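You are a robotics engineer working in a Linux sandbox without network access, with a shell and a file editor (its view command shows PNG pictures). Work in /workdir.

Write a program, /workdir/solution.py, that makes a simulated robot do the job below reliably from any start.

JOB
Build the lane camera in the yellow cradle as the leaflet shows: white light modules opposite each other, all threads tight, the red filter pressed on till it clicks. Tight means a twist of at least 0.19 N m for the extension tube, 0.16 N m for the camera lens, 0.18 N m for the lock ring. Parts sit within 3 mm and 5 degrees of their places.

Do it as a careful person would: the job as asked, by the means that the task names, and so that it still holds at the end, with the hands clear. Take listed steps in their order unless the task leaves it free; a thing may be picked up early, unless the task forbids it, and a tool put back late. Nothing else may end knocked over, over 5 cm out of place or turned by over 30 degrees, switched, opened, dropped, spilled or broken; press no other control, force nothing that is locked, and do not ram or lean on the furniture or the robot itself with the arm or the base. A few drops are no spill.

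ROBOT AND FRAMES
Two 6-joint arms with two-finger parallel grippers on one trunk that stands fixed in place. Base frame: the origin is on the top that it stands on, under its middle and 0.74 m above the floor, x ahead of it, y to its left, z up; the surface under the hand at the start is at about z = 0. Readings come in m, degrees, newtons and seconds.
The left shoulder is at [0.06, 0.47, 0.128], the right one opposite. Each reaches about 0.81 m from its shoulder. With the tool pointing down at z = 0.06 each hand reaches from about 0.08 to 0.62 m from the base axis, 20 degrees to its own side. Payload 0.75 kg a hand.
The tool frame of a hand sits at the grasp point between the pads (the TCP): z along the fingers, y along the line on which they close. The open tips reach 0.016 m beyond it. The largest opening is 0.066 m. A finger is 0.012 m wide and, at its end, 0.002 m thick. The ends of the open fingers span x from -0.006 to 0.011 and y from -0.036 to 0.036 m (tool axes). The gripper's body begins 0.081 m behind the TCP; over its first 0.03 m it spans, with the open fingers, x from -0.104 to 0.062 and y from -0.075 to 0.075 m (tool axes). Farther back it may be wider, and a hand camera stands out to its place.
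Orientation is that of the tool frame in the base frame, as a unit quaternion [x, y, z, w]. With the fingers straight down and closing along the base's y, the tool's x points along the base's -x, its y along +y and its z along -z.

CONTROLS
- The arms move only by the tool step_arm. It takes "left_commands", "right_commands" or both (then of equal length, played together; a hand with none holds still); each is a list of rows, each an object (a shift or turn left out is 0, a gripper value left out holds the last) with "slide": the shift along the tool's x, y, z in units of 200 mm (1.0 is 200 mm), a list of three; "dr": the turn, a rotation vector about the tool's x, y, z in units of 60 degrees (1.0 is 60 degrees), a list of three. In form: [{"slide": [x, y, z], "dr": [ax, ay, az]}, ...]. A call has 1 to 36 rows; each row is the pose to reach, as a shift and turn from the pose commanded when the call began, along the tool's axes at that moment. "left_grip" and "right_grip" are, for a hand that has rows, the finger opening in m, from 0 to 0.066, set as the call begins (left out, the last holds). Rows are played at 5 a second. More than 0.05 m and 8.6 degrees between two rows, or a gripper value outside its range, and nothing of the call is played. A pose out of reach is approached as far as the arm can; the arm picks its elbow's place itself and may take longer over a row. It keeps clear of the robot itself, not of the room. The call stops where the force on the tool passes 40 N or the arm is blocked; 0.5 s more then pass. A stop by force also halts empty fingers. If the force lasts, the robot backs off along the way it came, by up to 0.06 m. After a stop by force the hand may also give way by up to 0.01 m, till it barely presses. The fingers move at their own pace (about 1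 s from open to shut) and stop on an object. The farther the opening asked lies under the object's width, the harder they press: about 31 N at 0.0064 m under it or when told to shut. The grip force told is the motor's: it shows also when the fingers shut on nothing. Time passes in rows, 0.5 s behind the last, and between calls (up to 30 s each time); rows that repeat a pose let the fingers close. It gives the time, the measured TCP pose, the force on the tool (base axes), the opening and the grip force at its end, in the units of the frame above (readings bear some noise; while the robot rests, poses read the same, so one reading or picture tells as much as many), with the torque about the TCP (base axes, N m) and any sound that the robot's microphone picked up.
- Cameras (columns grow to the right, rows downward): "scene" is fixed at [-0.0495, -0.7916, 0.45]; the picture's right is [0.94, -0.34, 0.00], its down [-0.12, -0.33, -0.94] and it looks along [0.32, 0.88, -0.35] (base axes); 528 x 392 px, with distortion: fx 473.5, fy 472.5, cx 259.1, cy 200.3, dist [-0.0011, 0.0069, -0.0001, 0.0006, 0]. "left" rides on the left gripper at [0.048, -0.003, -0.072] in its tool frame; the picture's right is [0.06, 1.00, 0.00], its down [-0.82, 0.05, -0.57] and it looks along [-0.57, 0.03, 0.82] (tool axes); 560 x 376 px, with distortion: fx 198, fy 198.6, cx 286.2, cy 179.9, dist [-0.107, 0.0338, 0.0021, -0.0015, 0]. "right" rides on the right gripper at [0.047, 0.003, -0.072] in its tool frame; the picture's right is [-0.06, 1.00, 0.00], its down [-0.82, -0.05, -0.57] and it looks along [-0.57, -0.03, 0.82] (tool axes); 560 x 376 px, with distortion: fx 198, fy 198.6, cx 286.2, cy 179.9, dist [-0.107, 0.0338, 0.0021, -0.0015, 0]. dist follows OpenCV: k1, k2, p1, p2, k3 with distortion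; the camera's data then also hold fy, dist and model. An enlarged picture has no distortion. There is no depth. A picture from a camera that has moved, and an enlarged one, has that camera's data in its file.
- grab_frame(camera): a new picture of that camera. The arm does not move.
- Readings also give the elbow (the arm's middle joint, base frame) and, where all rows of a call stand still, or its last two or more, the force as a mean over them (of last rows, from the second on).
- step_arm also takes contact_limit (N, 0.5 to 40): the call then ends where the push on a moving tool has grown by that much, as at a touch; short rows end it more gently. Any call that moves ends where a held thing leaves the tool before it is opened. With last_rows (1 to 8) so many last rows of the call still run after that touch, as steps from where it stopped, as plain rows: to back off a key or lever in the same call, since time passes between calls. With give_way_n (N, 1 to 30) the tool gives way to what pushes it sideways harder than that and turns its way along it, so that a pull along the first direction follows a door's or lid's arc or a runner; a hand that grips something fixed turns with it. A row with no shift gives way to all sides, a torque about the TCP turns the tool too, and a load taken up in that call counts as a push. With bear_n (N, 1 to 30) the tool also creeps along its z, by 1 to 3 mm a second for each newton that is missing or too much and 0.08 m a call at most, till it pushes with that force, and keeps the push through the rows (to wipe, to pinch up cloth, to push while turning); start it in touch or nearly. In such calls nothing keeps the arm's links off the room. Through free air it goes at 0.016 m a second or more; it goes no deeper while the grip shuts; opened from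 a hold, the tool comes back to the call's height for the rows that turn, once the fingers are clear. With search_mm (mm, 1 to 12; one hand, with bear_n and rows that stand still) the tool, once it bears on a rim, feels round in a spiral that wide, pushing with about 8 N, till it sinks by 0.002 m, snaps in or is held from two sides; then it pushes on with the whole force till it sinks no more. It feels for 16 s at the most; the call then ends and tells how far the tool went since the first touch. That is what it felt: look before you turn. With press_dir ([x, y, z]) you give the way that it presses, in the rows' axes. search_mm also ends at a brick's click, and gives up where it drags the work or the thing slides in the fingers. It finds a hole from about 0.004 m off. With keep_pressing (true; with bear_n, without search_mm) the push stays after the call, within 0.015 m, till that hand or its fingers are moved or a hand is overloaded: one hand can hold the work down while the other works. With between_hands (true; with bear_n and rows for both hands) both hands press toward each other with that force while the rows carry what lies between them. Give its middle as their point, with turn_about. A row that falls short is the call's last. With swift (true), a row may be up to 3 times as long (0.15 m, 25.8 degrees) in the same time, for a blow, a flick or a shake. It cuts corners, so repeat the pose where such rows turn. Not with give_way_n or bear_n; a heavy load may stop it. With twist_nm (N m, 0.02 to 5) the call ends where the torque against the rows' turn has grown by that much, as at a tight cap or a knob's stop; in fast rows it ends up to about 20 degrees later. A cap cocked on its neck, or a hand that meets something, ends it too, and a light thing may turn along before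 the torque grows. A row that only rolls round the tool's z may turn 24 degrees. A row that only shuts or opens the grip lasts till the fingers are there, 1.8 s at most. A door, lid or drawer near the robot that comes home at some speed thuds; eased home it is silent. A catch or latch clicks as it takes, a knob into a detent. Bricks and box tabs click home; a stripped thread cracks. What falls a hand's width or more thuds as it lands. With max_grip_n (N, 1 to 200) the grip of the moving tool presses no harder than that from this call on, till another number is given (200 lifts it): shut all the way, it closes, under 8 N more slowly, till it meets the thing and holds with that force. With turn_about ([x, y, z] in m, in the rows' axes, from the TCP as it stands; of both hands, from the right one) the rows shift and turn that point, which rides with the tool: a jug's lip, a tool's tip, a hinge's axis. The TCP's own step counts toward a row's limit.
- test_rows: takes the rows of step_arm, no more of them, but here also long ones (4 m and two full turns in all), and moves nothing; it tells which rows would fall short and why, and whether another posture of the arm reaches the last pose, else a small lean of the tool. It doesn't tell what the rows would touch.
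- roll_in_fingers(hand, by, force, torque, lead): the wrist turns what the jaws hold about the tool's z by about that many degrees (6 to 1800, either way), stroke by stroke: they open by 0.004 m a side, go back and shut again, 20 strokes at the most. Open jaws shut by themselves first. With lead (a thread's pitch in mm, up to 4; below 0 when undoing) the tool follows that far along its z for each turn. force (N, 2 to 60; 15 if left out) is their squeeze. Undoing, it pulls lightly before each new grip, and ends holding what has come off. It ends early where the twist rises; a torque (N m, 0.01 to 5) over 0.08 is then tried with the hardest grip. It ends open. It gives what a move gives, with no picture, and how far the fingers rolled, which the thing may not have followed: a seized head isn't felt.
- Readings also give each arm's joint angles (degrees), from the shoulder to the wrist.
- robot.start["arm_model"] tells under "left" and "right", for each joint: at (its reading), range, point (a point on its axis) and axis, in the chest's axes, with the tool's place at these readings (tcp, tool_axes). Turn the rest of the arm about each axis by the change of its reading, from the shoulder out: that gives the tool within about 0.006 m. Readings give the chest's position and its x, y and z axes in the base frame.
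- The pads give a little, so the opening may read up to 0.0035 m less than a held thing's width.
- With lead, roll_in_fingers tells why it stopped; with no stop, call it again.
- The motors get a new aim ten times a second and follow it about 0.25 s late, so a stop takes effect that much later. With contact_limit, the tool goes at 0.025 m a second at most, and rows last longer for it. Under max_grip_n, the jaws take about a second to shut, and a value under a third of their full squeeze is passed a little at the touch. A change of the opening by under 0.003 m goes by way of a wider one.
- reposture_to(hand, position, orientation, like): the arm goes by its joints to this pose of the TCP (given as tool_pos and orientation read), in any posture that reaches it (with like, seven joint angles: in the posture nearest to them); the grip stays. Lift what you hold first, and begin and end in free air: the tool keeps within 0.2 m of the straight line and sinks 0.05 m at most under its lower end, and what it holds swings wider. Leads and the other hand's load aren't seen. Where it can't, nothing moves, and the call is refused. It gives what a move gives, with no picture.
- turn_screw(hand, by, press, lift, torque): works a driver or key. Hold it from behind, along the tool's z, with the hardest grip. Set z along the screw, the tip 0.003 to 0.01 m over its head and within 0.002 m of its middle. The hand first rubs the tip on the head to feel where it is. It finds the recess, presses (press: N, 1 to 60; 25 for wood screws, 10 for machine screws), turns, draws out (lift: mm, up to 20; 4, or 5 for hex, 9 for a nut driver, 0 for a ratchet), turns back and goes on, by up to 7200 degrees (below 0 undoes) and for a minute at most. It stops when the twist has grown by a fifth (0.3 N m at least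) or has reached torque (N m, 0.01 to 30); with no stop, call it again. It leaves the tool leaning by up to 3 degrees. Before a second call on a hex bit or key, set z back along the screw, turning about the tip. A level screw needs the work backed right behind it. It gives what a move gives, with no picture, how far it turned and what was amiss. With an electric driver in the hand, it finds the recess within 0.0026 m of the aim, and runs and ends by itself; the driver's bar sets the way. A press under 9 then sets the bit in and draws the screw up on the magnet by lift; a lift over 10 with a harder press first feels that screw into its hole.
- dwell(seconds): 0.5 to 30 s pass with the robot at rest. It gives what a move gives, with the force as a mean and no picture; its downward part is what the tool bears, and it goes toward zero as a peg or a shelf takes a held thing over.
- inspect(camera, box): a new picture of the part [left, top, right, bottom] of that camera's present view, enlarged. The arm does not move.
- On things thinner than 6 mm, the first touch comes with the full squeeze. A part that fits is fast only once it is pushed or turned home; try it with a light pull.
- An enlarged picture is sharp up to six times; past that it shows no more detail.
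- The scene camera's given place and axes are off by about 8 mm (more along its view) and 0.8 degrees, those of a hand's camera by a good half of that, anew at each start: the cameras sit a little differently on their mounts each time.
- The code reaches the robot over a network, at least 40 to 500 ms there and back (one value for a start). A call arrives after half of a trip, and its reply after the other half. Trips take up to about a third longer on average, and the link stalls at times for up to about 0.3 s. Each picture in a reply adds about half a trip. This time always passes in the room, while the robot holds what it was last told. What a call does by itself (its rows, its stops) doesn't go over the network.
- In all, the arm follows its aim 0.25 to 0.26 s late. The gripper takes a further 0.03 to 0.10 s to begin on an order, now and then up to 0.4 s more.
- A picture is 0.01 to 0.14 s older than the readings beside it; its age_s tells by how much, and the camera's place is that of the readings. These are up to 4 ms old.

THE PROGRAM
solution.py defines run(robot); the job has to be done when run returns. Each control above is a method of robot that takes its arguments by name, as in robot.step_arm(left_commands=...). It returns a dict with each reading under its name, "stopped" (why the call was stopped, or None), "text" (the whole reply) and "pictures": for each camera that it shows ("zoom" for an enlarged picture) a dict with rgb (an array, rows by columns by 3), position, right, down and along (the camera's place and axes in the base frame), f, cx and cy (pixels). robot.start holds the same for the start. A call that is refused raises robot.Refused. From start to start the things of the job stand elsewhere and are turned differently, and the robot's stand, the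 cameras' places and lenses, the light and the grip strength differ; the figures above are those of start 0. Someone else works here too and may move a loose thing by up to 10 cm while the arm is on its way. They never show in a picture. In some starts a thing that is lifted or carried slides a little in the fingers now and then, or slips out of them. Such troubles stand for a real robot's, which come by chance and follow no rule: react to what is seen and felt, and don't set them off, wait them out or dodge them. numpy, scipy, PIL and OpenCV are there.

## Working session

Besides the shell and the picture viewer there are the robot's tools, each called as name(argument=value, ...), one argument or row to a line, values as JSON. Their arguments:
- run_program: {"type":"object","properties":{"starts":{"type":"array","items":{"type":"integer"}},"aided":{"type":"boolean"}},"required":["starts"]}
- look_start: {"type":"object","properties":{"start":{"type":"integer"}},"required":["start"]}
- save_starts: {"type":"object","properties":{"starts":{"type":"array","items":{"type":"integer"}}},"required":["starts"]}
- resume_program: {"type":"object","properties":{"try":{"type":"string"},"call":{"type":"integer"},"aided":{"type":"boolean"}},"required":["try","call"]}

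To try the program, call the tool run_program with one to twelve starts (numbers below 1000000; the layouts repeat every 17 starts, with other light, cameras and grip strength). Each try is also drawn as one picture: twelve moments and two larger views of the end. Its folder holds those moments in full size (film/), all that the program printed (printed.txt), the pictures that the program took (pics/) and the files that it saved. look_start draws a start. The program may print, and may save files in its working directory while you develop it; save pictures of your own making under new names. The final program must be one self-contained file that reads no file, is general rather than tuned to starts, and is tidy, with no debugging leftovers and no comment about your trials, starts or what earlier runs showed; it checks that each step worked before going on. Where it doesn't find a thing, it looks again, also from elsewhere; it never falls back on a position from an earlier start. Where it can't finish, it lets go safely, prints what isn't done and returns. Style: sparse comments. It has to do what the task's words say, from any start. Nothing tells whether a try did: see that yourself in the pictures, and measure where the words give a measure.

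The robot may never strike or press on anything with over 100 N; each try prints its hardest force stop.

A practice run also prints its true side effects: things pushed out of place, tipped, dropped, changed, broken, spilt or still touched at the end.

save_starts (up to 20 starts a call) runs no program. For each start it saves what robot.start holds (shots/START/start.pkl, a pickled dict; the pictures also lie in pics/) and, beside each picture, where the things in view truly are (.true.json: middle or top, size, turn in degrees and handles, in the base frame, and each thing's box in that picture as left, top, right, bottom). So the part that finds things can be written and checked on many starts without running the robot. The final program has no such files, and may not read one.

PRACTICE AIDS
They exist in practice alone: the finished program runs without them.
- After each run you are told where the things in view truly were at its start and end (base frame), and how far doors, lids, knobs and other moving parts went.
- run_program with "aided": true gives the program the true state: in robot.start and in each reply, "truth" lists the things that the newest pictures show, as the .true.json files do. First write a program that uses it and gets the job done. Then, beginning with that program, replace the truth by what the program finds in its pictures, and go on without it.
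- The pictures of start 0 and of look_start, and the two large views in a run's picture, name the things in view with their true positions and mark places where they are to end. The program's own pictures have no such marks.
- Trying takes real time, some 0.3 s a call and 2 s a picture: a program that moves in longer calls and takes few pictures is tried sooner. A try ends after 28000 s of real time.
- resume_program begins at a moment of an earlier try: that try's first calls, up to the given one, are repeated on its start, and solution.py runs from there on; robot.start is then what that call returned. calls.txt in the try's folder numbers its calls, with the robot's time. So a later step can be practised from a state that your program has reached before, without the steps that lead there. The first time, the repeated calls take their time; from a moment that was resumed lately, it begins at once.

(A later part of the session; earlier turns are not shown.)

```bash
cd /workdir && cat src/j_job.py
```

```text
TIME_LIMIT = 3000


class Job(Hands):
    """Building the camera, part by part."""

    def __init__(self, robot):
        super().__init__(robot)
        self.pockets, self.done, self.unfound = {}, [], set()

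    def seat(self, kind, pocket=None):
        """Where the part belongs, by what is known of the part under it."""
        part = PARTS[kind]
        x, y = (0, 0) if pocket is None else POCKETS[pocket]
        return self.of(part.base)[0].T @ frame(np.array([x, y, part.seat]) * MM)

    def misfit(self, item, pocket):
        """How far the part is beside and above its seat in mm, and its tilt in degrees."""
        T = inv(self.seat(item.kind, pocket)) @ item.T
        return np.hypot(*T[:2, 3]) / MM, T[2, 3] / MM, np.degrees(np.arccos(min(T[2, 2], 1)))

    def stands(self, item, pocket):
        """Whether a loose part is in its seat, but for being screwed or pressed home."""
        fast, (beside, above, tilt) = PARTS[item.kind].fast, self.misfit(item, pocket)
        if fast:
            return beside < 6 if item.clicked or item.turned > THREAD / 2 else beside < 3 and above < fast + 4 and tilt < 8
        return beside < 2.5 and abs(above) < 3 and tilt < 4.5

    def open_pockets(self, kind):
        if kind not in COLOURS:
            return [None]
        whites = [k for k, colour in self.pockets.items() if colour == 'white']
        if kind == 'white' and whites:
            return [(whites[0] + 3) % 6]
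        return [k for k in range(6) if k not in self.pockets]

    def fittings(self, kind, room):
        """For each arm that can, the best way to fit the part: {arm: (cost, (yaw, pocket))}."""
        poses, rise = {}, max(PARTS[kind].entry * MM + 0.012, headroom(kind, np.eye(4)))
        for pocket in self.open_pockets(kind):
            T, yaws = self.seat(kind, pocket), YAWS
            if kind == 'body':
                yaws = bearing(T[:3, 0]) + np.arange(4) * np.pi / 2
            elif pocket is not None:
                yaws = bearing(T[:3, 0]) + pocket * np.pi / 3 + np.array([0, np.pi])
            poses.update({(yaw, pocket): hold_pose(kind, T, yaw) for yaw in yaws})
        ways = {arm: stance(arm, poses, kind, room, rise) for arm in self.arms}
        return {arm: way for arm, way in ways.items() if way}

    def make_room(self):
        """Move what the growing stack would bar the hands from."""
        if self.of('cradle')[0].lost:
            self.unfound.clear()
            raise Retry('the cradle is not to be seen')
        places, stack = {'cradle': self.of('cradle')[0].T}, []
        top = down(apply(places['cradle'], 0.19 * UP), 0)
        takers = [arm for arm in self.arms if arm.stretch(top) < 0.6] or self.arms
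        for kind, part in PARTS.items():
            gone = [item for k in places for item in self.of(k) if k in PARTS]
            for item in self.of(kind) if stack else ():
                if not item.lost and upright(item.T) and np.hypot(*(item.p - top[:3, 3])[:2]) < 0.2:
                    now, later = ((self.holds(kind, item.T, room, (0, 15, -15, 30, -30)) + [Hold(9, None, None)])[0].cost
                                  for room in (self.room([item]), self.room([item] + gone, stack)))
                    if later > max(now + 0.5, 1.2):
                        with suppress(Impossible):
                            self.relocate(item, takers, self.room([item], stack))
            places[kind] = places[part.base] @ frame(part.seat * MM * UP)
            stack.append((SHAPES[kind], places[kind]))

    def fetch(self, kind):
        """Take up a part of this kind with a hand that can fit it. Gives the hand, its yaw and the pocket."""
        for _ in range(6):
            loose = [i for i in self.of(kind) if not i.fitted and not i.lost]
            if not loose:
                self.unfound.clear()
                raise Retry(f'no {PARTS[kind].name} is to be seen')
            ways = self.fittings(kind, self.room(loose))
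            if not ways:
                raise Impossible(f'no hand reaches the place of the {PARTS[kind].name}')
            best = cheapest((h.cost + ways[h.arm][0] + 0.3 * (h.arm in self.parked), item, h) for item in loose
                            if upright(item.T) for h in self.holds(kind, item.T, self.room([item]), [0], list(ways)))
            if best:
                self.pick(*best[1:])
                return best[2].arm, *ways[best[2].arm][1]
            self.relocate(max(loose, key=lambda i: i.T[2, 2]), list(ways))
        raise Retry(f'the {PARTS[kind].name} is still out of reach')

    def insert(self, arm, yaw, pocket):
        """Bring the held part over its seat and slide it in as far as it goes by itself."""
        item = arm.held
        part = PARTS[item.kind]
        base, entry = self.of(part.base)[0], part.entry * MM

        def goal(rise, aside=(0, 0)):
            T, heading = self.seat(item.kind, pocket), yaw
            if item.kind == 'body':
                heading += wrap(bearing(T[:3, 0]) - bearing((carry_pose(item.local, UP, yaw) @ item.local)[:3, 0]), np.pi / 2)
            return carry_pose(item.local, apply(T, np.r_[aside, rise]), heading, T[:3, 2])
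        self.travel(arm, goal(entry + (0.025 if self.spare(arm, goal(entry + 0.025)) > 0 else 0.012)))
        for under in self.world.known():
            if under.fitted:
                spin = 8 if under.kind == 'housing' and pocket is not None else 1.5
                self.world.loosen(under, spread(np.r_[1, 1, 0] * PARTS[under.kind].play, (0.03, 0.03, spin)))
        self.world.loosen(item, SLIDING)
        self.look(arm)
        self.check_hold(arm, [base])
        arm.settle(goal(entry + 0.008), tries=1)
        for aside in np.array([(0, 0), (0, 0), (1, 0), (-0.5, 0.87), (-0.5, -0.87)]) * 0.8 * MM:
            self.check_hold(arm, [base])
            arm.settle(goal(entry + 0.003, aside), 0.5 * MM, 2)
            self.look(arm, [item, base])
            arm.settle(goal(entry + 0.003, aside), 0.45 * MM, 5, again=False)
            if self.slide(arm, pocket):
                return
            self.draw_out(arm, pocket)
            if pocket is not None:
                self.world.loosen(base, spread(0, (0, 0, 4)))
        raise Retry(f'the {part.name} does not go in')

    def slide(self, arm, pocket):
        """Lower the held part till it bears. Tells whether it went in."""
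        item = arm.held
        part = PARTS[item.kind]
        left, stalls = self.misfit(item, pocket)[1], 0
        for _ in range(5):
            arm.lower((left - part.fast) * MM)
            before, left = left, self.misfit(item, pocket)[1]
            stalls += before - left < 5
            if left < part.fast + 2.5 or stalls == 2:
                break
        self.sight(arm, item, SLIDING, [self.of(part.base)[0]])
        beside, left, _ = self.misfit(item, pocket)
        return item.clicked or beside < 4 and -5 < left < max(part.fast + 4, part.entry - 4)

    def draw_out(self, arm, pocket):
        """Lift the held part straight off its seat, if it is on it."""
        beside, above, _ = self.misfit(arm.held, pocket)
        rise = PARTS[arm.held.kind].entry + 8 - above
        if beside < 15 and rise > 0:
            arm.shift(rise * MM * UP, step=0.004)

    def twist(self, arm, item, span, angle, force, torque, step=12):
        """One stroke of the wrist on a threaded part. Tells whether the twist has reached torque."""
        kind, sense = item.kind, arm.sense()
        first, last = span[::int(np.sign(angle))]
        if (last - arm.q[5]) * sense * np.sign(angle) < np.radians(40):
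            arm.roll((first - arm.q[5]) * sense, np.radians(22))
        T = self.seat(kind) @ frame(PARTS[kind].fast * np.clip(1 - item.turned / THREAD, 0, 1) * MM * UP)
        if np.linalg.norm(arm.settle(hold_pose(kind, T, bearing(-arm.pose()[:3, 0])), 1.2 * MM, 2, False)[:3]) > 5 * MM:
            raise Retry(f'the hand does not get round the {PARTS[kind].name}')
        self.close_on(arm, kind, force)
        before = arm.q[5]
        try:
            return arm.roll(min(angle, (last - before) * sense, key=abs), np.radians(step), twist_nm=torque)
        finally:
            item.turned += (arm.q[5] - before) * sense
            arm.grip(opening(kind) + 0.01, 2, max_grip_n=200)

    def run_down(self, arm, item, span):
        """Turn the part lightly till it meets its seat; if it binds too early, back it off and begin anew."""
        binds = restarts = 0
        for _ in range(60):
            binds = binds + 1 if self.twist(arm, item, span, 2 * np.pi, 15, 0.08 + 0.03 * binds) else 0
            if binds and item.turned > 0.6 * THREAD:
                return True
            if item.turned > 2.5 * THREAD or binds == restarts == 2:
                break
            if binds == 2:
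                for _ in range(6):
                    if item.turned > -1:
                        self.twist(arm, item, span, -2 - item.turned, 200, 0.4)
                item.turned, binds, restarts = 0.0, 0, restarts + 1
        return False

    def screw(self, arm, item, yaw):
        """Run the thread down, and tighten it till it holds the twist without yielding further."""
        span = self.stroke(arm, hold_pose(item.kind, self.seat(item.kind), yaw))
        if not self.run_down(arm, item, span):
            if item.turned > 2.5 * THREAD:
                self.take(arm, item)
            raise Retry(f'the thread of the {PARTS[item.kind].name} does not take')
        margin, holds = 1.5, 0
        for _ in range(12):
            before = item.turned
            stopped = self.twist(arm, item, span, np.radians(36), 200, margin * TIGHT[item.kind], 2)
            holds = holds + 1 if stopped else 0
            if holds > 3 or holds > 1 and item.turned - before < np.radians(7):
                return
            if not stopped:
                margin = max(margin - 0.1, 1.15)
                if not self.run_down(arm, item, span):
                    break
        raise Retry(f'the {PARTS[item.kind].name} does not get tight')

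    def stroke(self, arm, T):
        """The readings of the last joint between which the hand can turn at T, in the order that tightens."""
        q = arm.solve(T)[0]
        room = self.room([i for i in self.world.known() if np.hypot(*(i.p - T[:3, 3])[:2]) < 0.045])
        ends = []
        for way in (-arm.sense(), arm.sense()):
            end = q[5]
            while way * end < np.radians(145) and room.gap(arm, np.r_[q[:5], end + way * 0.15], hand_cloud(0.066)) > 0:
                end += way * 0.15
            ends.append(end)
        if abs(ends[1] - ends[0]) < np.radians(60):
            raise Retry('the hand has no room to turn')
        return ends

    def press(self, arm, item):
        """Press the held filter on till it clicks, and let go."""
        try:
            for force in (6, 10, 15, 20):
                if not item.clicked:
                    arm.play([arm.q] * 10, bear_n=force)
        finally:
            self.release(arm)
        if not item.clicked:
            raise Retry('the filter does not click')

    def check_seat(self, arm, item, pocket, above=0.0):
        """See where the part has come to rest: so far above its seat, or else where the hand left it."""
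        base, seat = self.of(PARTS[item.kind].base)[0], self.seat(item.kind, pocket)
        self.world.loosen(base, spread(0, (0, 0, 3 * (pocket is not None))))
        seat = seat @ frame(above * MM * UP, rotz(bearing((inv(seat) @ item.T)[:3, 0])))
        poses = [seat, item.T]
        if not any(self.find_at(arm, item, poses, k * spread(0.6, (1, 1, 2)), base) for k in (1, 3)):
            raise Retry(f'the {PARTS[item.kind].name} is not on its seat')
        if not self.stands(item, pocket):
            raise Retry(f'the {PARTS[item.kind].name} sits askew')

    def place(self, kind):
        """Get a part of this kind into its seat with a hand round it. Gives part, hand, the hand's yaw and pocket."""
        for item in self.of(kind):
            for pocket in self.open_pockets(kind):
                if not item.fitted and not item.lost and self.stands(item, pocket):
                    hold = (self.holds(kind, item.T, self.room([item]), [0]) + [None])[0]
                    if hold is None:
                        raise Impossible(f'no hand reaches the {PARTS[kind].name} in its seat')
                    self.reach_for(item, hold)
                    if kind == 'filter':
                        self.take(hold.arm, item)
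                    return item, hold.arm, hold.angles[0], pocket
        arm, yaw, pocket = self.fetch(kind)
        item = arm.held
        self.insert(arm, yaw, pocket)
        if kind != 'filter':
            self.release(arm)
        return item, arm, yaw, pocket

    def fit_part(self, kind):
        part = PARTS[kind]
        item, arm, yaw, pocket = self.place(kind)
        if kind in TIGHT:
            self.check_seat(arm, item, pocket, part.fast * (item.turned < THREAD / 2))
            self.screw(arm, item, yaw)
        elif kind == 'filter':
            self.press(arm, item)
        arm.shift(min(headroom(kind, item.T), 0.04) * UP)
        self.check_seat(arm, item, pocket)
        base = self.of(part.base)[0]
        local = inv(base.T) @ self.seat(kind, pocket)
        local[:3, :3] = rotz(bearing((inv(base.T) @ item.T)[:3, 0]))
        self.world.assign(item, local, spread((part.play, part.play, 0.15), (0.1, 0.1, 1.5)), holder=base)
        self.pockets[pocket] = kind

    def seek_on_stack(self, item):
        """Look whether a part that got lost over its seat has come to rest in it or on its rim."""
        part, base, p = PARTS[item.kind], self.of(PARTS[item.kind].base)[0], item.p
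        seats = [self.seat(item.kind, pocket) for pocket in self.open_pockets(item.kind)]
        seat = min(seats, key=lambda T: np.linalg.norm(T[:3, 3] - p))
        if np.hypot(*(p - seat[:3, 3])[:2]) > 0.04 or not (base.fitted or base.kind == 'cradle'):
            return
        spin, last = rotz(bearing((inv(seat) @ item.T)[:3, 0])), item.T
        poses = [seat @ frame(z * MM * UP, spin) for z in {0, part.fast, part.entry}]
        for hold in self.holds(item.kind, seat, self.room(), [0]):
            if item.lost and self.visit(hold.arm, frame((part.entry * MM + 0.04) * UP) @ hold_pose(item.kind, seat, *hold.angles)):
                any(self.find_at(hold.arm, item, poses, k * spread(0.7, (1.5, 1.5, 5)), base, 0.55) for k in (1, 3))
        if item.lost:
            item.local = last

    def empty(self, arm):
        if arm.held and arm.held.clicked:
            self.release(arm)
        elif arm.held:
            for pocket in self.open_pockets(arm.held.kind):
                self.draw_out(arm, pocket)
            self.put_aside(arm)

    def recover(self):
        """Empty the hands and find what has gone missing."""
        for arm in self.arms:
            self.empty(arm)
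        for item in self.missing():
            if item.lost and item not in self.unfound and item.kind in PARTS and item.p.any():
                self.seek_on_stack(item)
            if item.lost and item not in self.unfound:
                self.seek(item)
        self.unfound = set(self.missing())

    def persist(self, action, *args):
        """Do a step; begin it again after a mishap, and look afresh at the loose parts before calling it impossible."""
        dead_ends = 0
        for _ in range(8):
            if max(arm.reply['clock'] for arm in self.arms) > TIME_LIMIT:
                raise Impossible('it has taken too long')
            try:
                self.recover()
                return action(*args)
            except (Retry, self.robot.Refused) as trouble:
                print('Trying again:', trouble)
            except Impossible as trouble:
                dead_ends += 1
                if dead_ends > 2:
                    raise
                print('Looking again:', trouble)
                self.bad_holds.clear()
                for item in self.world.known():
                    item.lost = item.kind in args and item.holder is None and item.p[2] < 0.04
        raise Impossible('repeated tries have failed')

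    def build(self):
        self.explore()
        self.persist(self.make_room)
        for kind in ORDER:
            self.persist(self.fit_part, kind)
            self.done.append(kind)

    def finish(self):
        for arm in self.arms:
            for _ in range(3):
                try:
                    self.empty(arm)
                    self.park(arm)
                    break
                except (Retry, Impossible, self.robot.Refused) as trouble:
                    print('While clearing the hands:', trouble)


def run(robot):
    job = Job(robot)
    try:
        job.build()
    except (Impossible, Retry, robot.Refused) as trouble:
        print(f'Giving up: {trouble}. Not fitted:', ', '.join(PARTS[kind].name for kind in ORDER[len(job.done):]))
    else:
        print('The camera is built.')
    job.finish()
```

```bash
cd /workdir && cat src/h_bench.py src/i_hands.py
```

```text
# x, y, z, yaw and pitch of the left tool, from which its camera covers its half of the bench.
SURVEY = [(0.25, 0.05, 0.27, -80, 0), (0.30, 0.14, 0.28, -95, 0), (0.28, 0.27, 0.29, -85, 0), (0.30, 0.41, 0.29, -95, 0),
          (0.20, 0.18, 0.22, 10, 0), (0.33, 0.22, 0.22, -170, -8)]
SECOND_SURVEY = [(0.15, 0.10, 0.24, -20, -12), (0.36, 0.12, 0.22, -10, 5), (0.38, 0.33, 0.24, 0, 10),
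                 (0.20, 0.36, 0.22, -160, 0), (0.30, 0.40, 0.27, 75, 10), (0.30, 0.03, 0.17, -90, 10)]


class Bench:
    """The arms and what they know of the things before them."""

    def __init__(self, robot):
        self.robot, self.world = robot, World()
        self.arms = [Arm(robot, side, self.world) for side in ('left', 'right')]
        self.clutter, self.parked, self.wood, self.strange = None, set(), {}, []
        self.least_score, self.least_fingers, self.rng = 0.55, dict.fromkeys(self.arms, 0.75), np.random.default_rng(0)

    def of(self, kind):
        return [item for item in self.world.items if item.kind == kind]

    def missing(self):
        return [item for item in self.world.items if item.lost and 'holder' not in item.kind]

    def room(self, without=(), extra=()):
        solids = [(i.shape, i.T) for i in self.world.known() if i.holder not in self.arms and i not in without]
        return Room(solids + list(extra), [trunk, self.clutter] if self.clutter else [trunk])

    def spare(self, arm, T):
        """The room that the arm would have to spare with its tool at T; less than none if it doesn't reach."""
        return self.room().gap(arm, arm.posture(T, 0), laden(arm)) if arm.reaches(T) else -1.0

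    def travel(self, arm, T):
        q = arm.posture(T, 0)
        if q is None:
            raise Retry('out of reach')
        self.rise_clear(arm, [arm.width])
        corners = route(arm, q, self.room(), 0.0 if arm.held else 0.12)
        self.parked.discard(arm)
        arm.follow(arm.spaced(corners, 0.03))

    def rise_clear(self, arm, widths=(0.0, 0.033, 0.066)):
        """Lift the hand straight up till it is free at these openings."""
        room, way = self.room(), [arm.q]
        while len(way) < 9 and min(room.gap(arm, way[-1], laden(arm, width)) for width in widths) < 0.004:
            way.append(raised(arm, way[-1], arm.pose(way[-1])[2, 3] + 0.015))
        arm.follow(arm.spaced(way[1:], 0.02))

    def park(self, arm):
        if arm not in self.parked:
            places = [down([x, y * arm.shoulder[1], z], 0) for x, y in ((0.24, 0.88), (0.2, 0.7)) for z in (0.24, 0.28)]
            self.travel(arm, max(places, key=lambda T: min(self.spare(arm, T), 0.02)))
            self.parked.add(arm)

    def take_turn(self, arm):
        for other in self.arms:
            if other is not arm:
                self.park(other)

    def learn(self, arm, view, items=()):
        """Measure the items and every other known thing in the picture. Gives how well each one matches."""
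        rest = [i for i in self.world.known() if i not in items and (i.holder is arm or i.holder not in self.arms)
                and np.linalg.norm(i.p - view.T[:3, 3]) < 0.5]
        rest.sort(key=lambda i: -i.shape.radius * (0.5 if 'holder' in i.kind else 1))
        return {item: self.world.see(arm, view, item) for item in list(items) + rest}

    def look(self, arm, items=(), margin=0.0):
        view = arm.look(np.vstack([item.points() for item in items]) if items else None, margin)
        return view, self.learn(arm, view, items)

    def find_at(self, arm, item, poses, sigma, base, need=SEEN):
        """Look for the item at a few poses on base, and take the one that matches best. Tells whether any did."""
        view = arm.look(np.vstack([base.points()] + [apply(T, item.shape.points) for T in poses]))

        def match(T):
            self.world.assign(item, T, sigma, lever(T[:3, 3] - base.p) @ base.rows())
            return self.world.see(arm, view, item, need=np.inf)
        item.lost = match(max(poses, key=match)) < need or self.learn(arm, view, [item, base])[item] < SEEN
        return not item.lost

    def covered(self, view):
        """Masks of the pixels that known holders and other known things cover."""
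        masks = {name: np.zeros((view.h, view.w), bool) for name in ('plate', 'part')}
        for item in self.world.known():
            masks['plate' if 'holder' in item.kind else 'part'] |= view.hull(item.points(), 3 * MM * view.scale(item.p) + 1)
        return masks

    def flat(self, p):
        """Whether a part at p is too far from the holders and the cradle to lean on them."""
        return all(i.shape.distance(apply(inv(i.T), p[None] * [1, 1, 0]))[0] > 0.025
                   for i in self.world.known() if i.kind not in PARTS)

    def examine(self, arm, outline):
        """Look closely at something unknown, and take in the missing things that it proves to be."""
        view = arm.look(np.vstack([outline + d for d in ((0.01, 0.01, -0.01), (-0.01, -0.01, 0))]))
        masks, p = colours(view, self.wood[arm]), outline.mean(0)
        self.strange.append(p)
        while len(self.world.known()) < len(self.world.items):
            S = self.world.doubt(arm, view, frame(p), 0)[1]
            fallen = [item.kind for item in self.missing()] if self.clutter else ['lens']
            masks.update(self.covered(view))
            score, kind, rough, T = identify(view, masks, outline, S, self.world.near(p), self.flat, fallen)
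            item = next((i for i in self.of(kind) if i.lost), None)
            if score < self.least_score or item is None:
                return
            self.world.assign(item, rough, rest_sigma(rough, kind not in PARTS or self.flat(rough[:3, 3])))
            doubtful = kind != 'lens' and not upright(T) and unit(view.T[:3, 3] - p)[2] < 0.7
            if doubtful or self.world.see(arm, view, item, T, 0.4) < 0.4:
                item.lost = True
                return

    def scan(self, arm):
        """Take a whole picture; note what has gone from its place and examine what is new."""
        view, met = self.look(arm)
        if arm not in self.wood:
            self.wood[arm] = bench_tint(view)
        masks = colours(view, self.wood[arm])
        for item in met:
            if item.kind in PARTS and item.holder is None and met[item] < 0.4:
                on, _, whole = appearance(view, masks, item.shape, item.T)
                item.lost = whole > 0.9 and (on['bare'] > 0.85 or not upright(item.T))
        for uv in blobs(view, {**masks, **self.covered(view)}):
            view.T = arm.camera()
            outline = view.on_plane(uv, 0.01)
            tried = sum(np.linalg.norm(outline.mean(0) - p) < 0.03 for p in self.strange)
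            plate = np.ptp(outline, axis=0).max() > 0.12 and len(self.world.known()) < len(self.world.items)
            if (self.missing() or plate) and tried < 2:
                self.examine(arm, outline)
        return view, masks['bare']

    def visit(self, arm, T):
        """Bring the empty hand to T, if there is room for it there. Tells whether it went."""
        q = arm.posture(T)
        if q is None or self.room().gap(arm, q, hand_cloud(0.066)) < 0.012:
            return False
        self.take_turn(arm)
        self.travel(arm, T)
        if not arm.calibrated:
            arm.find_fingers(self.least_fingers[arm])
            self.least_fingers[arm] -= 0.07
        if arm.width < 0.06:
            arm.grip(0.066, 2)
        return True

    def survey(self, poses, wanted):
        """Scan from the poses with each arm in turn while wanted() holds. Gives the pictures, for a map of the bench."""
        sights = []
        self.strange.clear()
        for arm in sorted(self.arms, key=lambda a: a in self.parked):
            side = np.sign(arm.shoulder[1])
            for x, y, z, yaw, pitch in poses:
                T = down([x, side * y, z], side * np.radians(yaw), np.radians(pitch))
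                if wanted() and self.visit(arm, T):
                    sights.append((arm, arm.q, *self.scan(arm)))
        return sights

    def explore(self):
        sights = self.survey(SURVEY, lambda: True) + self.survey(SECOND_SURVEY, self.missing)
        for arm, q, view, _ in sights:
            view.T = arm.pose(q) @ arm.mount()
        self.clutter = Clutter([(view, ndimage.binary_opening(bare, np.ones((5, 5)))) for _, _, view, bare in sights],
                               self.room().aside)

    def seek(self, item):
        """Look for a thing round the place where it was last known to be, and then everywhere."""
        p, twist = item.p, self.rng.uniform(-0.4, 0.4)
        for turn in twist + np.radians([0, 90, 180, -90]) if p.any() else ():
            self.strange.clear()
            for arm in sorted(self.arms, key=lambda a: np.linalg.norm(a.shoulder - p) + 0.15 * (a in self.parked)):
                outward = unit((p - arm.shoulder) * [1, 1, 0])
                places = [p * [1, 1, 0] - back * outward + z * UP for back in np.arange(0, 0.2, 0.04) for z in (0.22, 0.28)]
                if item.lost and any(self.visit(arm, down(at, bearing(outward) + turn)) for at in places):
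                    self.scan(arm)
                    break
            self.least_score = max(self.least_score - 0.03 * item.lost, 0.45)
        for poses in (SURVEY, SECOND_SURVEY):
            self.survey(poses + self.rng.uniform(-1, 1, np.shape(poses)) * [0.02, 0.02, 0.02, 25, 0], lambda: item.lost)
        self.least_score = 0.5 if item.lost else 0.55
        self.clutter.erase(Room([(i.shape, i.T) for i in self.world.known()], [trunk]).aside)


Hold = namedtuple('Hold', 'cost arm angles')
YAWS = np.radians(np.arange(0, 360, 15))
TIPPING = (-45, -40, 45, 51)  # pitches towards a lying part's foot, from which the hand can stand it up
SLIDING = spread((1.5, 0.15, 1.5), (0.5, 3, 0.7))  # how a part may move in the fingers between two looks


def thinned(points, apart, count):
    """The first few of the points that keep apart from each other."""
    kept = []
    for p in points:
        if len(kept) < count and all(np.linalg.norm(p - k) > apart for k in kept):
            kept.append(p)
    return kept


class Hands(Bench):
    """Taking parts up and setting them down."""

    def __init__(self, robot):
        super().__init__(robot)
        self.bad_holds = []

    def has_failed(self, arm, T):
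        return any(a is arm and (np.abs(diff(T, bad)) < spread(15, (10, 10, 40))).all() for a, bad in self.bad_holds)

    def holds(self, kind, T, room, pitches, arms=None):
        """The best way for each arm and pitch to take hold of a part at T, best first."""
        found, yaws, leans = [], YAWS, [0]
        if kind == 'body' and upright(T):
            yaws = bearing(T[:3, 0]) + np.arange(4) * np.pi / 2
        elif kind != 'body' and lying(T):
            leans = np.radians([0, 8, -8, 16, -16])
        for pitch in np.radians(pitches):
            if lying(T):
                yaws = bearing(T[:3, 2]) + np.array([np.pi * (pitch > 0)] if pitches is TIPPING else [0, np.pi])
            for arm in arms or self.arms:
                poses = {(yaw, pitch, lean): hold_pose(kind, T, yaw, pitch, lean) for yaw in yaws for lean in leans}
                poses = {angles: pose for angles, pose in poses.items() if not self.has_failed(arm, pose)}
                way = stance(arm, poses, kind, room, headroom(kind, T))
                found += [Hold(way[0], arm, way[1])] if way else []
        return sorted(found, key=lambda h: h.cost)

    def spots(self, item, room, takers):
        """Free places on the bench for the part, the roomiest within the takers' reach first."""
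        X = np.array([(x, y, 0) for x in np.arange(0.1, 0.5, 0.015) for y in np.arange(-0.36, 0.46, 0.015)])
        size = np.linalg.norm(item.shape.points[:, :2], axis=1).max() if upright(item.T) else item.shape.radius + 0.005
        free = room.aside(X + 0.008 * UP) - size
        tall = room.aside(X + 0.115 * UP)
        reach = np.min([np.linalg.norm((X - arm.shoulder)[:, :2], axis=1) for arm in takers], axis=0)
        cost = 4 * np.exp(-free / 0.015) + 4 * np.exp((0.06 - tall) / 0.025) + np.exp((reach - 0.56) / 0.015) \
            + np.exp((0.3 - reach) / 0.02) + np.linalg.norm(X - item.p, axis=1)
        order = np.argsort(cost)
        return X[order[(free[order] > 0.015) & (reach[order] < 0.585)]]

    def sight(self, arm, item, sigma, also=()):
        """Measure a part that may have shifted by sigma, or by more on a second look. Tells whether it was seen."""
        need = 0.62 if item.kind in COLOURS + ('filter',) and upright(item.T) and item is not arm.held else SEEN
        for wider in (1, 2.5):
            self.world.loosen(item, wider * sigma)
            if self.look(arm, [item, *also], 0.008 * (wider - 1))[1][item] >= need:
                return True
        return False

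    def reach_for(self, item, hold):
        """Bring the open fingers round the part."""
        arm, kind, name = hold.arm, item.kind, PARTS[item.kind].name
        rise = headroom(kind, item.T)

        def goal(height=0.0):
            return frame(height * UP) @ hold_pose(kind, item.T, *hold.angles)

        def check(sigma):
            if not self.sight(arm, item, sigma):
                item.lost = True
                raise Retry(f'the {name} is not where it was')
        self.take_turn(arm)
        self.rise_clear(arm)
        arm.grip(opening(kind), max_grip_n=200)
        self.travel(arm, goal(rise + 0.03 * (self.spare(arm, goal(rise + 0.03)) > 0)))
        check(spread((4, 4, 2), 4) if lying(item.T) else spread((4, 4, 0.3), (0.3, 0.3, 5)))
        if not stance(arm, {0: goal()}, kind, self.room([item]), rise):
            raise Retry(f'the {name} needs another hold')
        for height in (rise, 0.008):
            arm.settle(goal(height), tries=1)
            check(spread((0.7, 0.7, 0.1), 0.2))
        if np.linalg.norm(arm.settle(goal(), 0.8 * MM)[:3]) > 4 * MM:
            raise Retry(f'the hand does not get to the {name}')

    def take(self, arm, item):
        """Shut the fingers on the part between them."""
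        self.close_on(arm, item.kind, 200)
        local = inv(arm.pose()) @ item.T
        local[1, 3] -= apply(local, PARTS[item.kind].waist * MM * UP)[1]
        self.world.assign(item, local, spread((1, 0.3, 0.5), 0.7), holder=arm)
        arm.held = item

    def pick(self, item, hold):
        arm = hold.arm
        try:
            self.reach_for(item, hold)
            self.take(arm, item)
        except Retry:
            if not item.lost:
                self.bad_holds.append((arm, hold_pose(item.kind, item.T, *hold.angles)))
            raise
        item.turned, item.clicked = 0.0, False
        arm.shift((0.02 + (PARTS[item.kind].entry * MM if item.p[2] > 0.05 else 0)) * UP)
        self.check_hold(arm)

    def close_on(self, arm, kind, force):
        arm.grip(0.0, 3, max_grip_n=force)
        if not -5 < arm.width / MM - 2 * PARTS[kind].half < 2.5:
            arm.grip(opening(kind), 2, max_grip_n=200)
            raise Retry(f'the fingers did not close on the {PARTS[kind].name}')

    def check_hold(self, arm, also=()):
        """See how the part sits in the fingers now."""
        if not self.sight(arm, arm.held, SLIDING, also):
            raise Retry(f'the {PARTS[arm.held.kind].name} has shifted in the fingers')

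    def release(self, arm):
        item, arm.held = arm.held, None
        self.world.assign(item, item.T, spread(0.5, (0.7, 0.7, 2)), item.rows())
        arm.grip(opening(item.kind), 3, max_grip_n=200)

    def set_down(self, arm, foot, yaw, axis=UP, sure=True):
        item = arm.held
        height = 0.02 if sure else 0.05
        self.travel(arm, carry_pose(item.local, foot + height * UP, yaw, axis))
        self.look(arm)
        if self.sight(arm, item, SLIDING):
            height = 0.006
            arm.settle(carry_pose(item.local, foot + height * UP, yaw, axis), 2 * MM, 2)
        arm.lower(height)
        self.release(arm)
        arm.shift(headroom(item.kind, item.T) * UP)
        self.world.assign(item, item.T, spread((1, 1, 0.5), 1), item.rows())
        item.lost = not self.sight(arm, item, spread((1.5, 1.5, 0.5), 2))

    def put_aside(self, arm):
        """Set what the hand holds down on the nearest free place; square if that can be, or else as it hangs."""
        item, room = arm.held, self.room()
        sure = self.sight(arm, item, SLIDING)
        axis = unit(item.T[:3, 2] * ([1, 1, 0] if lying(item.T) else UP))
        spots = thinned(self.spots(item, room, [arm]), 0.03, 40)
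        for spot in spots:
            foot = resting(item.kind, spot, axis)[:3, 3]
            way = stance(arm, {yaw: carry_pose(item.local, foot, yaw, axis) for yaw in YAWS}, item.kind, room, 0.04)
            if way:
                return self.set_down(arm, foot, way[1], axis, sure)
        for spot in spots:
            foot = spot + (item.p[2] - item.points()[:, 2].min()) * UP
            for yaw in YAWS:
                if self.spare(arm, carry_pose(item.local, foot + 0.05 * UP, yaw, item.T[:3, 2])) > 0.015:
                    return self.set_down(arm, foot, yaw, item.T[:3, 2], False)
        raise Impossible(f'there is no room to put the {PARTS[item.kind].name} down')

    def relocate(self, item, takers, later=None):
        """Stand the part upright where one of the takers can lift it straight, in the room as it will be later."""
        kind, room = item.kind, self.room([item])
        later = later or room
        rise, spots = headroom(kind, np.eye(4)), self.spots(item, later, takers)
        pitches = (0, 15, 30, 45, -15, -30, -45) if upright(item.T) else TIPPING if lying(item.T) else ()
        for hold in self.holds(kind, item.T, room, pitches):
            local = inv(hold_pose(kind, item.T, *hold.angles)) @ item.T
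            near = np.linalg.norm((spots - hold.arm.shoulder)[:, :2], axis=1) < 0.585 + 0.19 * abs(local[0, 2])
            for spot in thinned(spots[near], 0.03, 16):
                way = stance(hold.arm, {yaw: carry_pose(local, spot, yaw) for yaw in YAWS}, kind, room, rise)
                if way and self.holds(kind, frame(spot, rotz(way[1])), later, [0], takers):
                    self.pick(item, hold)
                    return self.set_down(hold.arm, spot, way[1])
        if upright(item.T):
            raise Impossible(f'there is no room to hand the {PARTS[kind].name} over')
        self.lay_ready(item, room)

    def lay_ready(self, item, room):
        """Lay a part that lies or is upside down where, and turned so that, a hand can tip it onto its foot."""
        kind = item.kind
        for hold in self.holds(kind, item.T, room, (0, 20, -20, 35, -35, 50) if lying(item.T) else TIPPING):
            local, options = inv(hold_pose(kind, item.T, *hold.angles)) @ item.T, []
            for spot in thinned(self.spots(item, room, [hold.arm]), 0.05, 10):
                for heading in YAWS[::2]:
                    T, yaw = resting(kind, spot, rotz(heading)[:, 0]), heading + np.pi * (local[0, 2] > 0)
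                    way = stance(hold.arm, {0: carry_pose(local, T[:3, 3], yaw, T[:3, 2])}, kind, room, 0.04)
                    after = way and self.holds(kind, T, room, TIPPING)
                    if after:
                        options.append((way[0] + after[0].cost + 2 / len(after), T[:3, 3], yaw, T[:3, 2]))
                if len(options) > 5:
                    break
            if options:
                self.pick(item, hold)
                return self.set_down(hold.arm, *cheapest(options)[1:])
        raise Impossible(f'there is no room to stand the {PARTS[kind].name} up')
```

```bash
cd /workdir && cat src/e_arm.py src/f_plan.py
```

```text
class Retry(Exception):
    """Something is not as it should be; the step has to be begun again."""


class Impossible(Exception):
    """The job can't be taken any further."""


class Arm:
    """One arm, steered by where its tool is believed to be rather than by where it reads."""
    FRICTION = np.radians([0.08, 0.45, 0.33, 0.15, 0.17, 0.15])
    WANDER = spread(0.9, 0.2)
    # Joint offsets, the stand, the camera's mount, and what the rest does not explain nearby.
    PRIOR = np.r_[np.radians([1.2, 1.2, 1.2, 2.2, 1.5, 1.5]), spread(3, 0.6), spread((4, 4, 5), 0.5), WANDER]

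    def __init__(self, robot, side, world):
        self.robot, self.side, self.world = robot, side, world
        self.chain = Chain(robot.start, side)
        self.shoulder = self.chain.point[1]
        self.whole = View(robot.start['pictures'][side])
        self.nominal_mount = inv(self.chain.tool) @ self.whole.read
        self.errors, self.span = np.zeros(24), world.allot(self.PRIOR)
        self.q, self.pictured, self.lean = self.chain.at, self.chain.at, np.zeros(6)
        self.held, self.calibrated = None, False
        self.note(robot.start)
        world.arms.append(self)

    def stand(self):
        return nudge(frame(self.shoulder), self.errors[6:12]) @ frame(-self.shoulder)

    def pose(self, q=None):
        T = self.chain.forward((self.q if q is None else q) + self.errors[:6])[0]
        return nudge(self.stand() @ T, self.errors[18:])

    def mount(self):
        return nudge(self.nominal_mount, self.errors[12:18])

    def camera(self):
        return self.pose() @ self.mount()

    def rows(self):
        T, J = self.chain.jacobian(self.q + self.errors[:6])
        A = np.zeros((6, len(self.world.P)))
        A[:, self.span] = np.c_[J, lever(T[:3, 3] - self.shoulder), np.zeros((6, 6)), np.eye(6)]
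        return A

    def camera_rows(self):
        R = self.pose()[:3, :3]
        A = lever(R @ self.mount()[:3, 3]) @ self.rows()
        A[:, self.span.start + 12:self.span.start + 18] = both(R)
        return A

    def solve(self, T, q=None):
        """Joint readings at which the tool truly stands at T, and the miss that remains."""
        goal = inv(self.stand()) @ nudge(T, -self.errors[18:])
        q, miss = self.chain.inverse(goal, (self.q if q is None else q) + self.errors[:6])
        return q - self.errors[:6], miss

    def note(self, reply):
        read = frame(reply[self.side + '_tool_pos'], Rot.from_quat(reply[self.side + '_orientation']).as_matrix())
        self.q = self.chain.inverse(read, np.radians(reply[self.side + '_joint angles'])[Chain.USED])[0]
        self.width = reply[self.side + '_width']
        if self.held and self.held.kind == 'filter' and any(sound in reply['text'] for sound in ('snap', 'click')):
            self.held.clicked = True
        self.reply, self.skew = reply, None
        return reply

    def picture(self, box=None):
        if box is None:
            view = View(self.robot.grab_frame(camera=self.side)['pictures'][self.side])
        else:
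            view = View(self.robot.inspect(camera=self.side, box=[int(b) for b in box])['pictures']['zoom'])
        read = view.read @ inv(self.nominal_mount)
        if self.skew is None:
            self.skew = frame(self.reply[self.side + '_tool_pos'] - read[:3, 3])
        self.q = self.chain.inverse(self.skew @ read, self.q)[0]
        keep = np.exp(-np.linalg.norm((self.q - self.pictured) * [1, 1, 1, 0.6, 0.6, 0.4]))
        near, P = slice(self.span.start + 18, self.span.stop), self.world.P
        P[near] *= keep
        P[:, near] *= keep
        P[near, near] += (1 - keep ** 2) * np.diag(self.WANDER ** 2)
        self.errors[18:] *= keep
        self.pictured = self.q
        view.T = self.camera()
        return view

    def guess(self, T):
        """The starting posture, swung and rolled towards the tool pose T."""
        def bearings(pose):
            wrist = apply(pose, np.array([0, 0, -0.2])) - self.shoulder
            return np.array([np.arctan2(wrist[1], wrist[0]), np.arctan2(-pose[0, 1], pose[1, 1])])
        swing, yaw = wrap(bearings(T) - bearings(self.chain.tool))
        q = self.chain.at.copy()
        q[0] += swing * np.sign(self.chain.axis[0, 2])
        q[5] = wrap(q[5] + (yaw - swing) * np.sign(self.chain.axis[5, 2]))
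        return q

    def posture(self, T, bend=15):
        """The natural joint readings for the tool pose T, or None if it is out of reach or bends the wrist too little."""
        if self.stretch(T) > 0.62:
            return None
        q, miss = self.solve(T, self.guess(T))
        room = np.minimum(q - self.chain.range[:, 0], self.chain.range[:, 1] - q)
        return q if miss < 1e-4 and room.min() > np.radians(5) and q[4] > np.radians(bend) else None

    def reaches(self, T):
        return self.stretch(T) < 0.602 and self.posture(T, 0) is not None

    def stretch(self, T):
        return np.linalg.norm(apply(T, np.array([0, 0, -0.2])) - self.shoulder)

    def rows_for(self, path, lean):
        back = inv(self.chain.forward(self.q + self.lean * self.FRICTION)[0])
        steps = [back @ self.chain.forward(q + s * self.FRICTION)[0] for q, s in zip(path, lean)]
        return [{'slide': (d[:3, 3] / 0.2).tolist(), 'dr': (logm(d[:3, :3]) / np.radians(60)).tolist()} for d in steps]

    def play(self, path, grip=None, **options):
        """Pass through the joint positions in path, leading each joint by its friction."""
        lean, anchor, leans = self.lean, self.q, []
        for q in path:
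            moved = np.abs(q - anchor) > self.FRICTION + np.radians(0.1)
            lean = np.where(moved, np.sign(q - anchor), lean)
            anchor = np.where(moved | ((q - anchor) * lean > 0), q, anchor)
            leans.append(lean)
        if grip is not None:
            options[self.side + '_grip'] = float(np.clip(grip, 0, 0.066))
        rows, self.lean = self.rows_for(path, leans), lean
        return self.send(rows, **options)

    def call(self, rows, **options):
        return self.note(self.robot.step_arm(**{self.side + '_commands': rows}, **options))['stopped'] or ''

    def send(self, rows, **options):
        """Play rows. Tells whether the touch or twist that was asked for ended them; any other mishap raises."""
        stopped = self.call(rows, **options)
        if self.held and ('left the tool' in stopped or self.width < 0.008):
            item = self.held
            self.call([{'slide': [0, 0, 0]}] * 4, **{self.side + '_grip': 0.0})
            if self.width > 0.012:
                self.world.loosen(item, spread((3, 0.5, 6), (1, 8, 1)))
            else:
                self.held, item.local, item.holder, item.lost = None, item.T, None, True
            raise Retry(f'the {PARTS[item.kind].name} has slipped in the fingers')
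        if stopped and 'asked' not in stopped:
            raise Retry(stopped)
        return bool(stopped)

    def roll(self, angle, step, **options):
        """Turn the tool about its own z, by about step for each row."""
        n = min(int(abs(angle) / step) + 1, 36)
        return self.send([{'dr': [0, 0, float(np.degrees(angle) / 60 * k / n)]} for k in range(1, n + 1)], **options)

    def spaced(self, corners, step):
        """Joint positions from the present one through the corners, at most step apart at the tool."""
        path = [self.q]
        for q in corners:
            start = path[-1]
            turn = np.abs(q - start)
            size = max(np.linalg.norm(diff(self.pose(q), self.pose(start))[:3]) / step, turn[0] * 0.55 / step,
                       (turn[3] + abs(q[0] - start[0] - q[5] + start[5]) + abs((q - start)[[1, 2, 4]].sum())) / 0.125)
            path += list(np.linspace(start, q, int(size) + 2)[1:])
        return path[1:]

    def follow(self, path):
        for i in range(0, len(path), 36):
            self.play(path[i:i + 36])

    def shift(self, d, step=8 * MM, **options):
        """Move straight by d from where the tool stands."""
        here, path = self.pose(), [self.q]
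        n = min(int(np.linalg.norm(d) / step) + 1, 36)
        for k in range(1, n + 1):
            path.append(self.solve(frame(np.multiply(d, k / n)) @ here, path[-1])[0])
        return self.play(path[1:], **options)

    def lower(self, depth):
        """Go down till something bears, which is expected after depth."""
        for way in (depth + 0.014, 0.014):
            if self.shift(-way * UP, step=0.0015, contact_limit=5):
                return

    def grip(self, width, rows=1, **options):
        return self.play([self.q] * rows, grip=width, **options)

    def sense(self):
        """The sign with which the last joint turns the tool about its z."""
        return np.sign(self.chain.axis[5] @ self.chain.tool[:3, 2])

    def settle(self, goal, within=0.6 * MM, tries=4, again=True):
        """Come down on goal with every joint running the way it does in a descent, until it is met."""
        q = self.solve(goal)[0]
        up = self.solve(frame(0.006 * UP) @ goal, q)[0] - q
        up = np.where(up < 0, -1, 1) * np.maximum(np.abs(up), 3.2 * self.FRICTION)
        for k in range(tries + 2):
            e, settled = diff(goal, self.pose()), k or not again
            met = np.hypot(*e[:2]) < within and abs(e[2]) < 2 * MM and np.hypot(*e[3:5]) < 0.015
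            if settled and met or k >= tries and np.linalg.norm(e[:3]) < 4 * MM:
                break
            aim = q + 0.35 * (self.q - q) * (settled and np.linalg.norm(e[:3]) < 2 * MM)
            self.play(self.spaced([aim + up], 0.02) + [aim + up, aim + up / 2, aim])
        return diff(goal, self.pose())

    def look(self, points=None, margin=0.0):
        """A picture, enlarged round the points if any are given, with the fingers masked out."""
        box = None
        if points is not None:
            self.whole.T = self.camera()
            uv = self.whole.project(points)
            size = np.array([self.whole.w, self.whole.h])
            half = size / 2 * np.clip(((np.ptp(uv, axis=0) + 24 + 2 * margin * self.whole.scale(points.mean(0))) / size).max(), 1 / 5, 1)
            middle = np.clip((uv.min(0) + uv.max(0)) / 2, half, size - half)
            box = np.r_[middle - half, middle + half] if half[0] < 0.4 * size[0] else None
        view = self.picture(box)
        view.tool, view.jaws = inv(self.mount()), self.width
        for side in (-1, 1):
            view.clear &= ~view.hull(apply(self.pose(), finger_hull(self.width, side, 5)), view.f[0] / 120 + 1)
        return view

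    def find_fingers(self, need):
        """Learn where the camera sits on the hand from the finger edges at several openings, if these match."""
        shots = []
        for width in (0.055, 0.03, 0.012):
            self.grip(width, 2)
            shots.append((self.picture([180, 95, 392, 237]), finger_edges(self.width)))
        T, eye = self.pose(), self.camera()
        for view, _ in shots:
            view.T = eye
        S = self.world.doubt(self, shots[0][0], T, self.rows())[1]
        starts = [frame(k * (T - eye)[:3, 3]) @ T for k in np.arange(-0.24, 0.25, 0.03)]
        fits = [fit(*shots[0], search(*shots[0], [start], 0.016)[1], T, S)[0] for start in starts]
        best = max(fits, key=lambda found: sum(search(*shot, [found], 0)[0] for shot in shots))
        self.calibrated = np.mean([fit(*shot, best, T, S)[2] for shot in shots]) > need
        for view, edges in shots if self.calibrated else ():
            view.T = self.camera()
            self.world.measure(self, view, edges, self.pose(), self.rows(), start=view.T @ inv(eye) @ best)


def opening(kind):
    return min(2 * PARTS[kind].half * MM + 0.012, 0.066)


def upright(T):
    return T[2, 2] > 0.7


def lying(T):
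    return abs(T[2, 2]) <= 0.7


def resting(kind, p, axis):
    """The pose of a part that rests on the bench at p with its axis up, down or level."""
    part = PARTS[kind]
    if abs(axis[2]) < 0.7:
        return frame(p + (part.half * UP - part.waist * axis) * MM, align(UP, axis))
    return frame(p) if axis[2] > 0 else frame(p + part.height * MM * UP, expm([np.pi, 0, 0]))


def hold_pose(kind, T, yaw, pitch=0.0, lean=0.0):
    """The tool's pose round a part that rests at T; yaw is rounded to what the part allows."""
    part = PARTS[kind]
    if lying(T):
        R = expm(lean * T[:3, 2]) @ down(UP, yaw + wrap(bearing(T[:3, 2]) - yaw, np.pi), pitch)[:3, :3]
        return frame(apply(T, part.waist * MM * UP), R) @ frame([-0.003, 0, -0.0096])
    if not upright(T):
        return down(apply(T, min(part.waist, part.height - 10.5) * MM * UP), yaw, pitch) @ frame([-0.003, 0, -0.0096])
    if kind == 'body':
        yaw += wrap(bearing(T[:3, 0]) - yaw, np.pi / 2)
    tool = down(apply(T, (part.tips + 4 + (kind not in COLOURS) * 4 * abs(np.sin(pitch))) * MM * UP), yaw, pitch)
    if T[2, 2] < np.cos(np.radians(3)):
        tool = frame(tool[:3, 3], align(UP, T[:3, 2]) @ tool[:3, :3])
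    return tool @ frame([0 if kind in TIGHT and not pitch else -0.003, 0, -0.0116])


def carry_pose(local, foot, yaw, axis=UP):
    """The tool's pose, heading for yaw, that brings a part held at local to foot with its axis along axis."""
    R = down(foot, yaw)[:3, :3]
    R = expm(R[:, 1] * np.arctan2(np.cross(R @ local[:3, 2], axis) @ R[:, 1], (R @ local[:3, 2]) @ axis)) @ R
    R = align(R @ local[:3, 2], axis) @ R
    return frame(foot - R @ local[:3, 3], R)


def headroom(kind, T):
    """How far the tool rises from its hold till the finger tips are well over the part."""
    part = PARTS[kind]
    return ((part.half + 6 if lying(T) else part.height - part.tips * upright(T)) + 12) * MM


class Room:
    """What an arm has to keep clear of: placed shapes, and other things as distance functions."""

    def __init__(self, solids, fixed):
        self.solids, self.fixed = [(shape, inv(T)) for shape, T in solids], fixed
        self.middles = np.reshape([apply(T, shape.middle) for shape, T in solids], (-1, 3))
        self.radii = np.array([shape.radius for shape, _ in solids])

    def distance(self, X):
        return np.minimum(self.aside(X), X[:, 2])

    def aside(self, X):
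        """Distance from everything but the bench's top."""
        d = cdist(self.middles, X) - self.radii[:, None]
        for k in np.flatnonzero(d.min(1) < 0.03):
            shape, back = self.solids[k]
            d[k] = shape.distance(apply(back, X))
        return np.vstack([d] + [f(X) for f in self.fixed]).min(0)

    def gap(self, arm, q, hand):
        """The least spare room round the hand (points and their needs) and the forearm."""
        points, needs = hand
        joints = arm.chain.forward(q)[1]
        links = np.linspace(joints[2], joints[4], 7)[1:]
        return min((self.distance(apply(arm.pose(q), points)) - needs).min(), self.distance(links).min() - 0.045)


def trunk(X):
    """Distance from the robot's post and from the feet of its arms."""
    lean = np.maximum(X[:, 2] - 0.08, 0) * 0.3
    post = np.hypot(X[:, 0] + lean, X[:, 1]) - np.where(X[:, 2] < 0.11, 0.05, 0.035)
    foot = np.hypot(X[:, 0] - 0.06, np.abs(X[:, 1]) - 0.47)
    return np.min([post, np.maximum(foot - 0.1, X[:, 2] - 0.16)], axis=0)


def laden(arm, width=None):
    """The hand's points together with those of what it holds."""
    points, needs = hand_cloud(arm.width if width is None else width)
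    if arm.held is None:
        return points, needs
    load = apply(arm.held.local, arm.held.shape.points[::3])
    return np.vstack([points, load]), np.r_[needs, np.zeros(len(load))]


def raised(arm, q, z):
    """Joints that lift the tool to z, drawn in towards the shoulder where its reach demands."""
    T = arm.pose(q)
    if z <= T[2, 3]:
        return q
    T = frame((z - T[2, 3]) * UP) @ T
    inward = unit((arm.shoulder - apply(T, np.array([0, 0, -0.2]))) * [1, 1, 0])
    while arm.stretch(T) > 0.6:
        T = frame(0.005 * inward) @ T
    return arm.solve(T, q)[0]


def route(arm, goal, room, low=0.0):
    """Joint positions that lead to goal by the lowest way with room to spare, or else by the roomiest."""
    hand = laden(arm)
    ends = [(arm.pose(q)[:3, 3], room.gap(arm, q, hand)) for q in (arm.q, goal)]
    low = max(low, min(p[2] for p, _ in ends))
    best = (np.inf, None)
    for tuck in (False, True):
        for z in np.arange(low, 0.31, 0.025):
            corners = [raised(arm, arm.q, z), raised(arm, goal, z), goal]
            if tuck:
                middle = (corners[0] + corners[1]) / 2
                T = arm.pose(middle)
                corners.insert(1, arm.solve(frame(-0.12 * unit((T[:3, 3] - arm.shoulder) * [1, 1, 0])) @ T, middle)[0])
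            lack = 0.0
            for q in arm.spaced(corners, 0.015):
                here = arm.pose(q)[:3, 3]
                need = min([0.025] + [gap - MM + 0.25 * np.linalg.norm((here - p)[:2]) for p, gap in ends])
                lack = max(lack, need - room.gap(arm, q, hand))
                if lack >= best[0]:
                    break
            if lack < best[0]:
                best = (lack, corners)
            if lack <= 0:
                return corners
    return best[1]


def cheapest(options):
    return min((o for o in options if o[0] < np.inf), key=lambda o: o[0], default=None)


def stance(arm, poses, kind, room, rise):
    """The cost and key of the best of the poses {key: T} to stand at with open fingers and rise from, or None."""
    points, needs = hand_cloud(opening(kind))
    upper, options = points[:, 2] < 0.008, []
    for key, T in poses.items():
        stretch = max(arm.stretch(T), arm.stretch(frame(rise * UP) @ T))
        if stretch < 0.602:
            options.append((0.15 * arm.guess(T)[5] ** 2 + 3 * (1 + T[2, 2]) + np.exp((stretch - 0.595) / 0.012), key))
    best = None
    for cost, key in sorted(options, key=lambda o: o[0]):
        if best and cost > best[0] - 0.1:
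            break
        X = apply(poses[key], points)
        gaps = room.distance(X) - needs
        if gaps.min() < -MM or gaps[upper].min() < 0:
            continue
        over = room.distance(np.vstack([X[upper] + k * rise * UP for k in (0.5, 1)])) - np.tile(needs[upper], 2)
        gap = min(gaps[upper].min(), over.min())
        cost += 3 * np.exp(-gap / 0.006)
        q = arm.posture(poses[key]) if gap > 0 and not (best and cost > best[0]) else None
        if q is not None and room.gap(arm, q, (points, needs)) >= -MM and arm.reaches(frame(rise * UP) @ poses[key]):
            best = cheapest([(cost + 2 * q[3] ** 2, key)] + [best] * bool(best))
    return best
```

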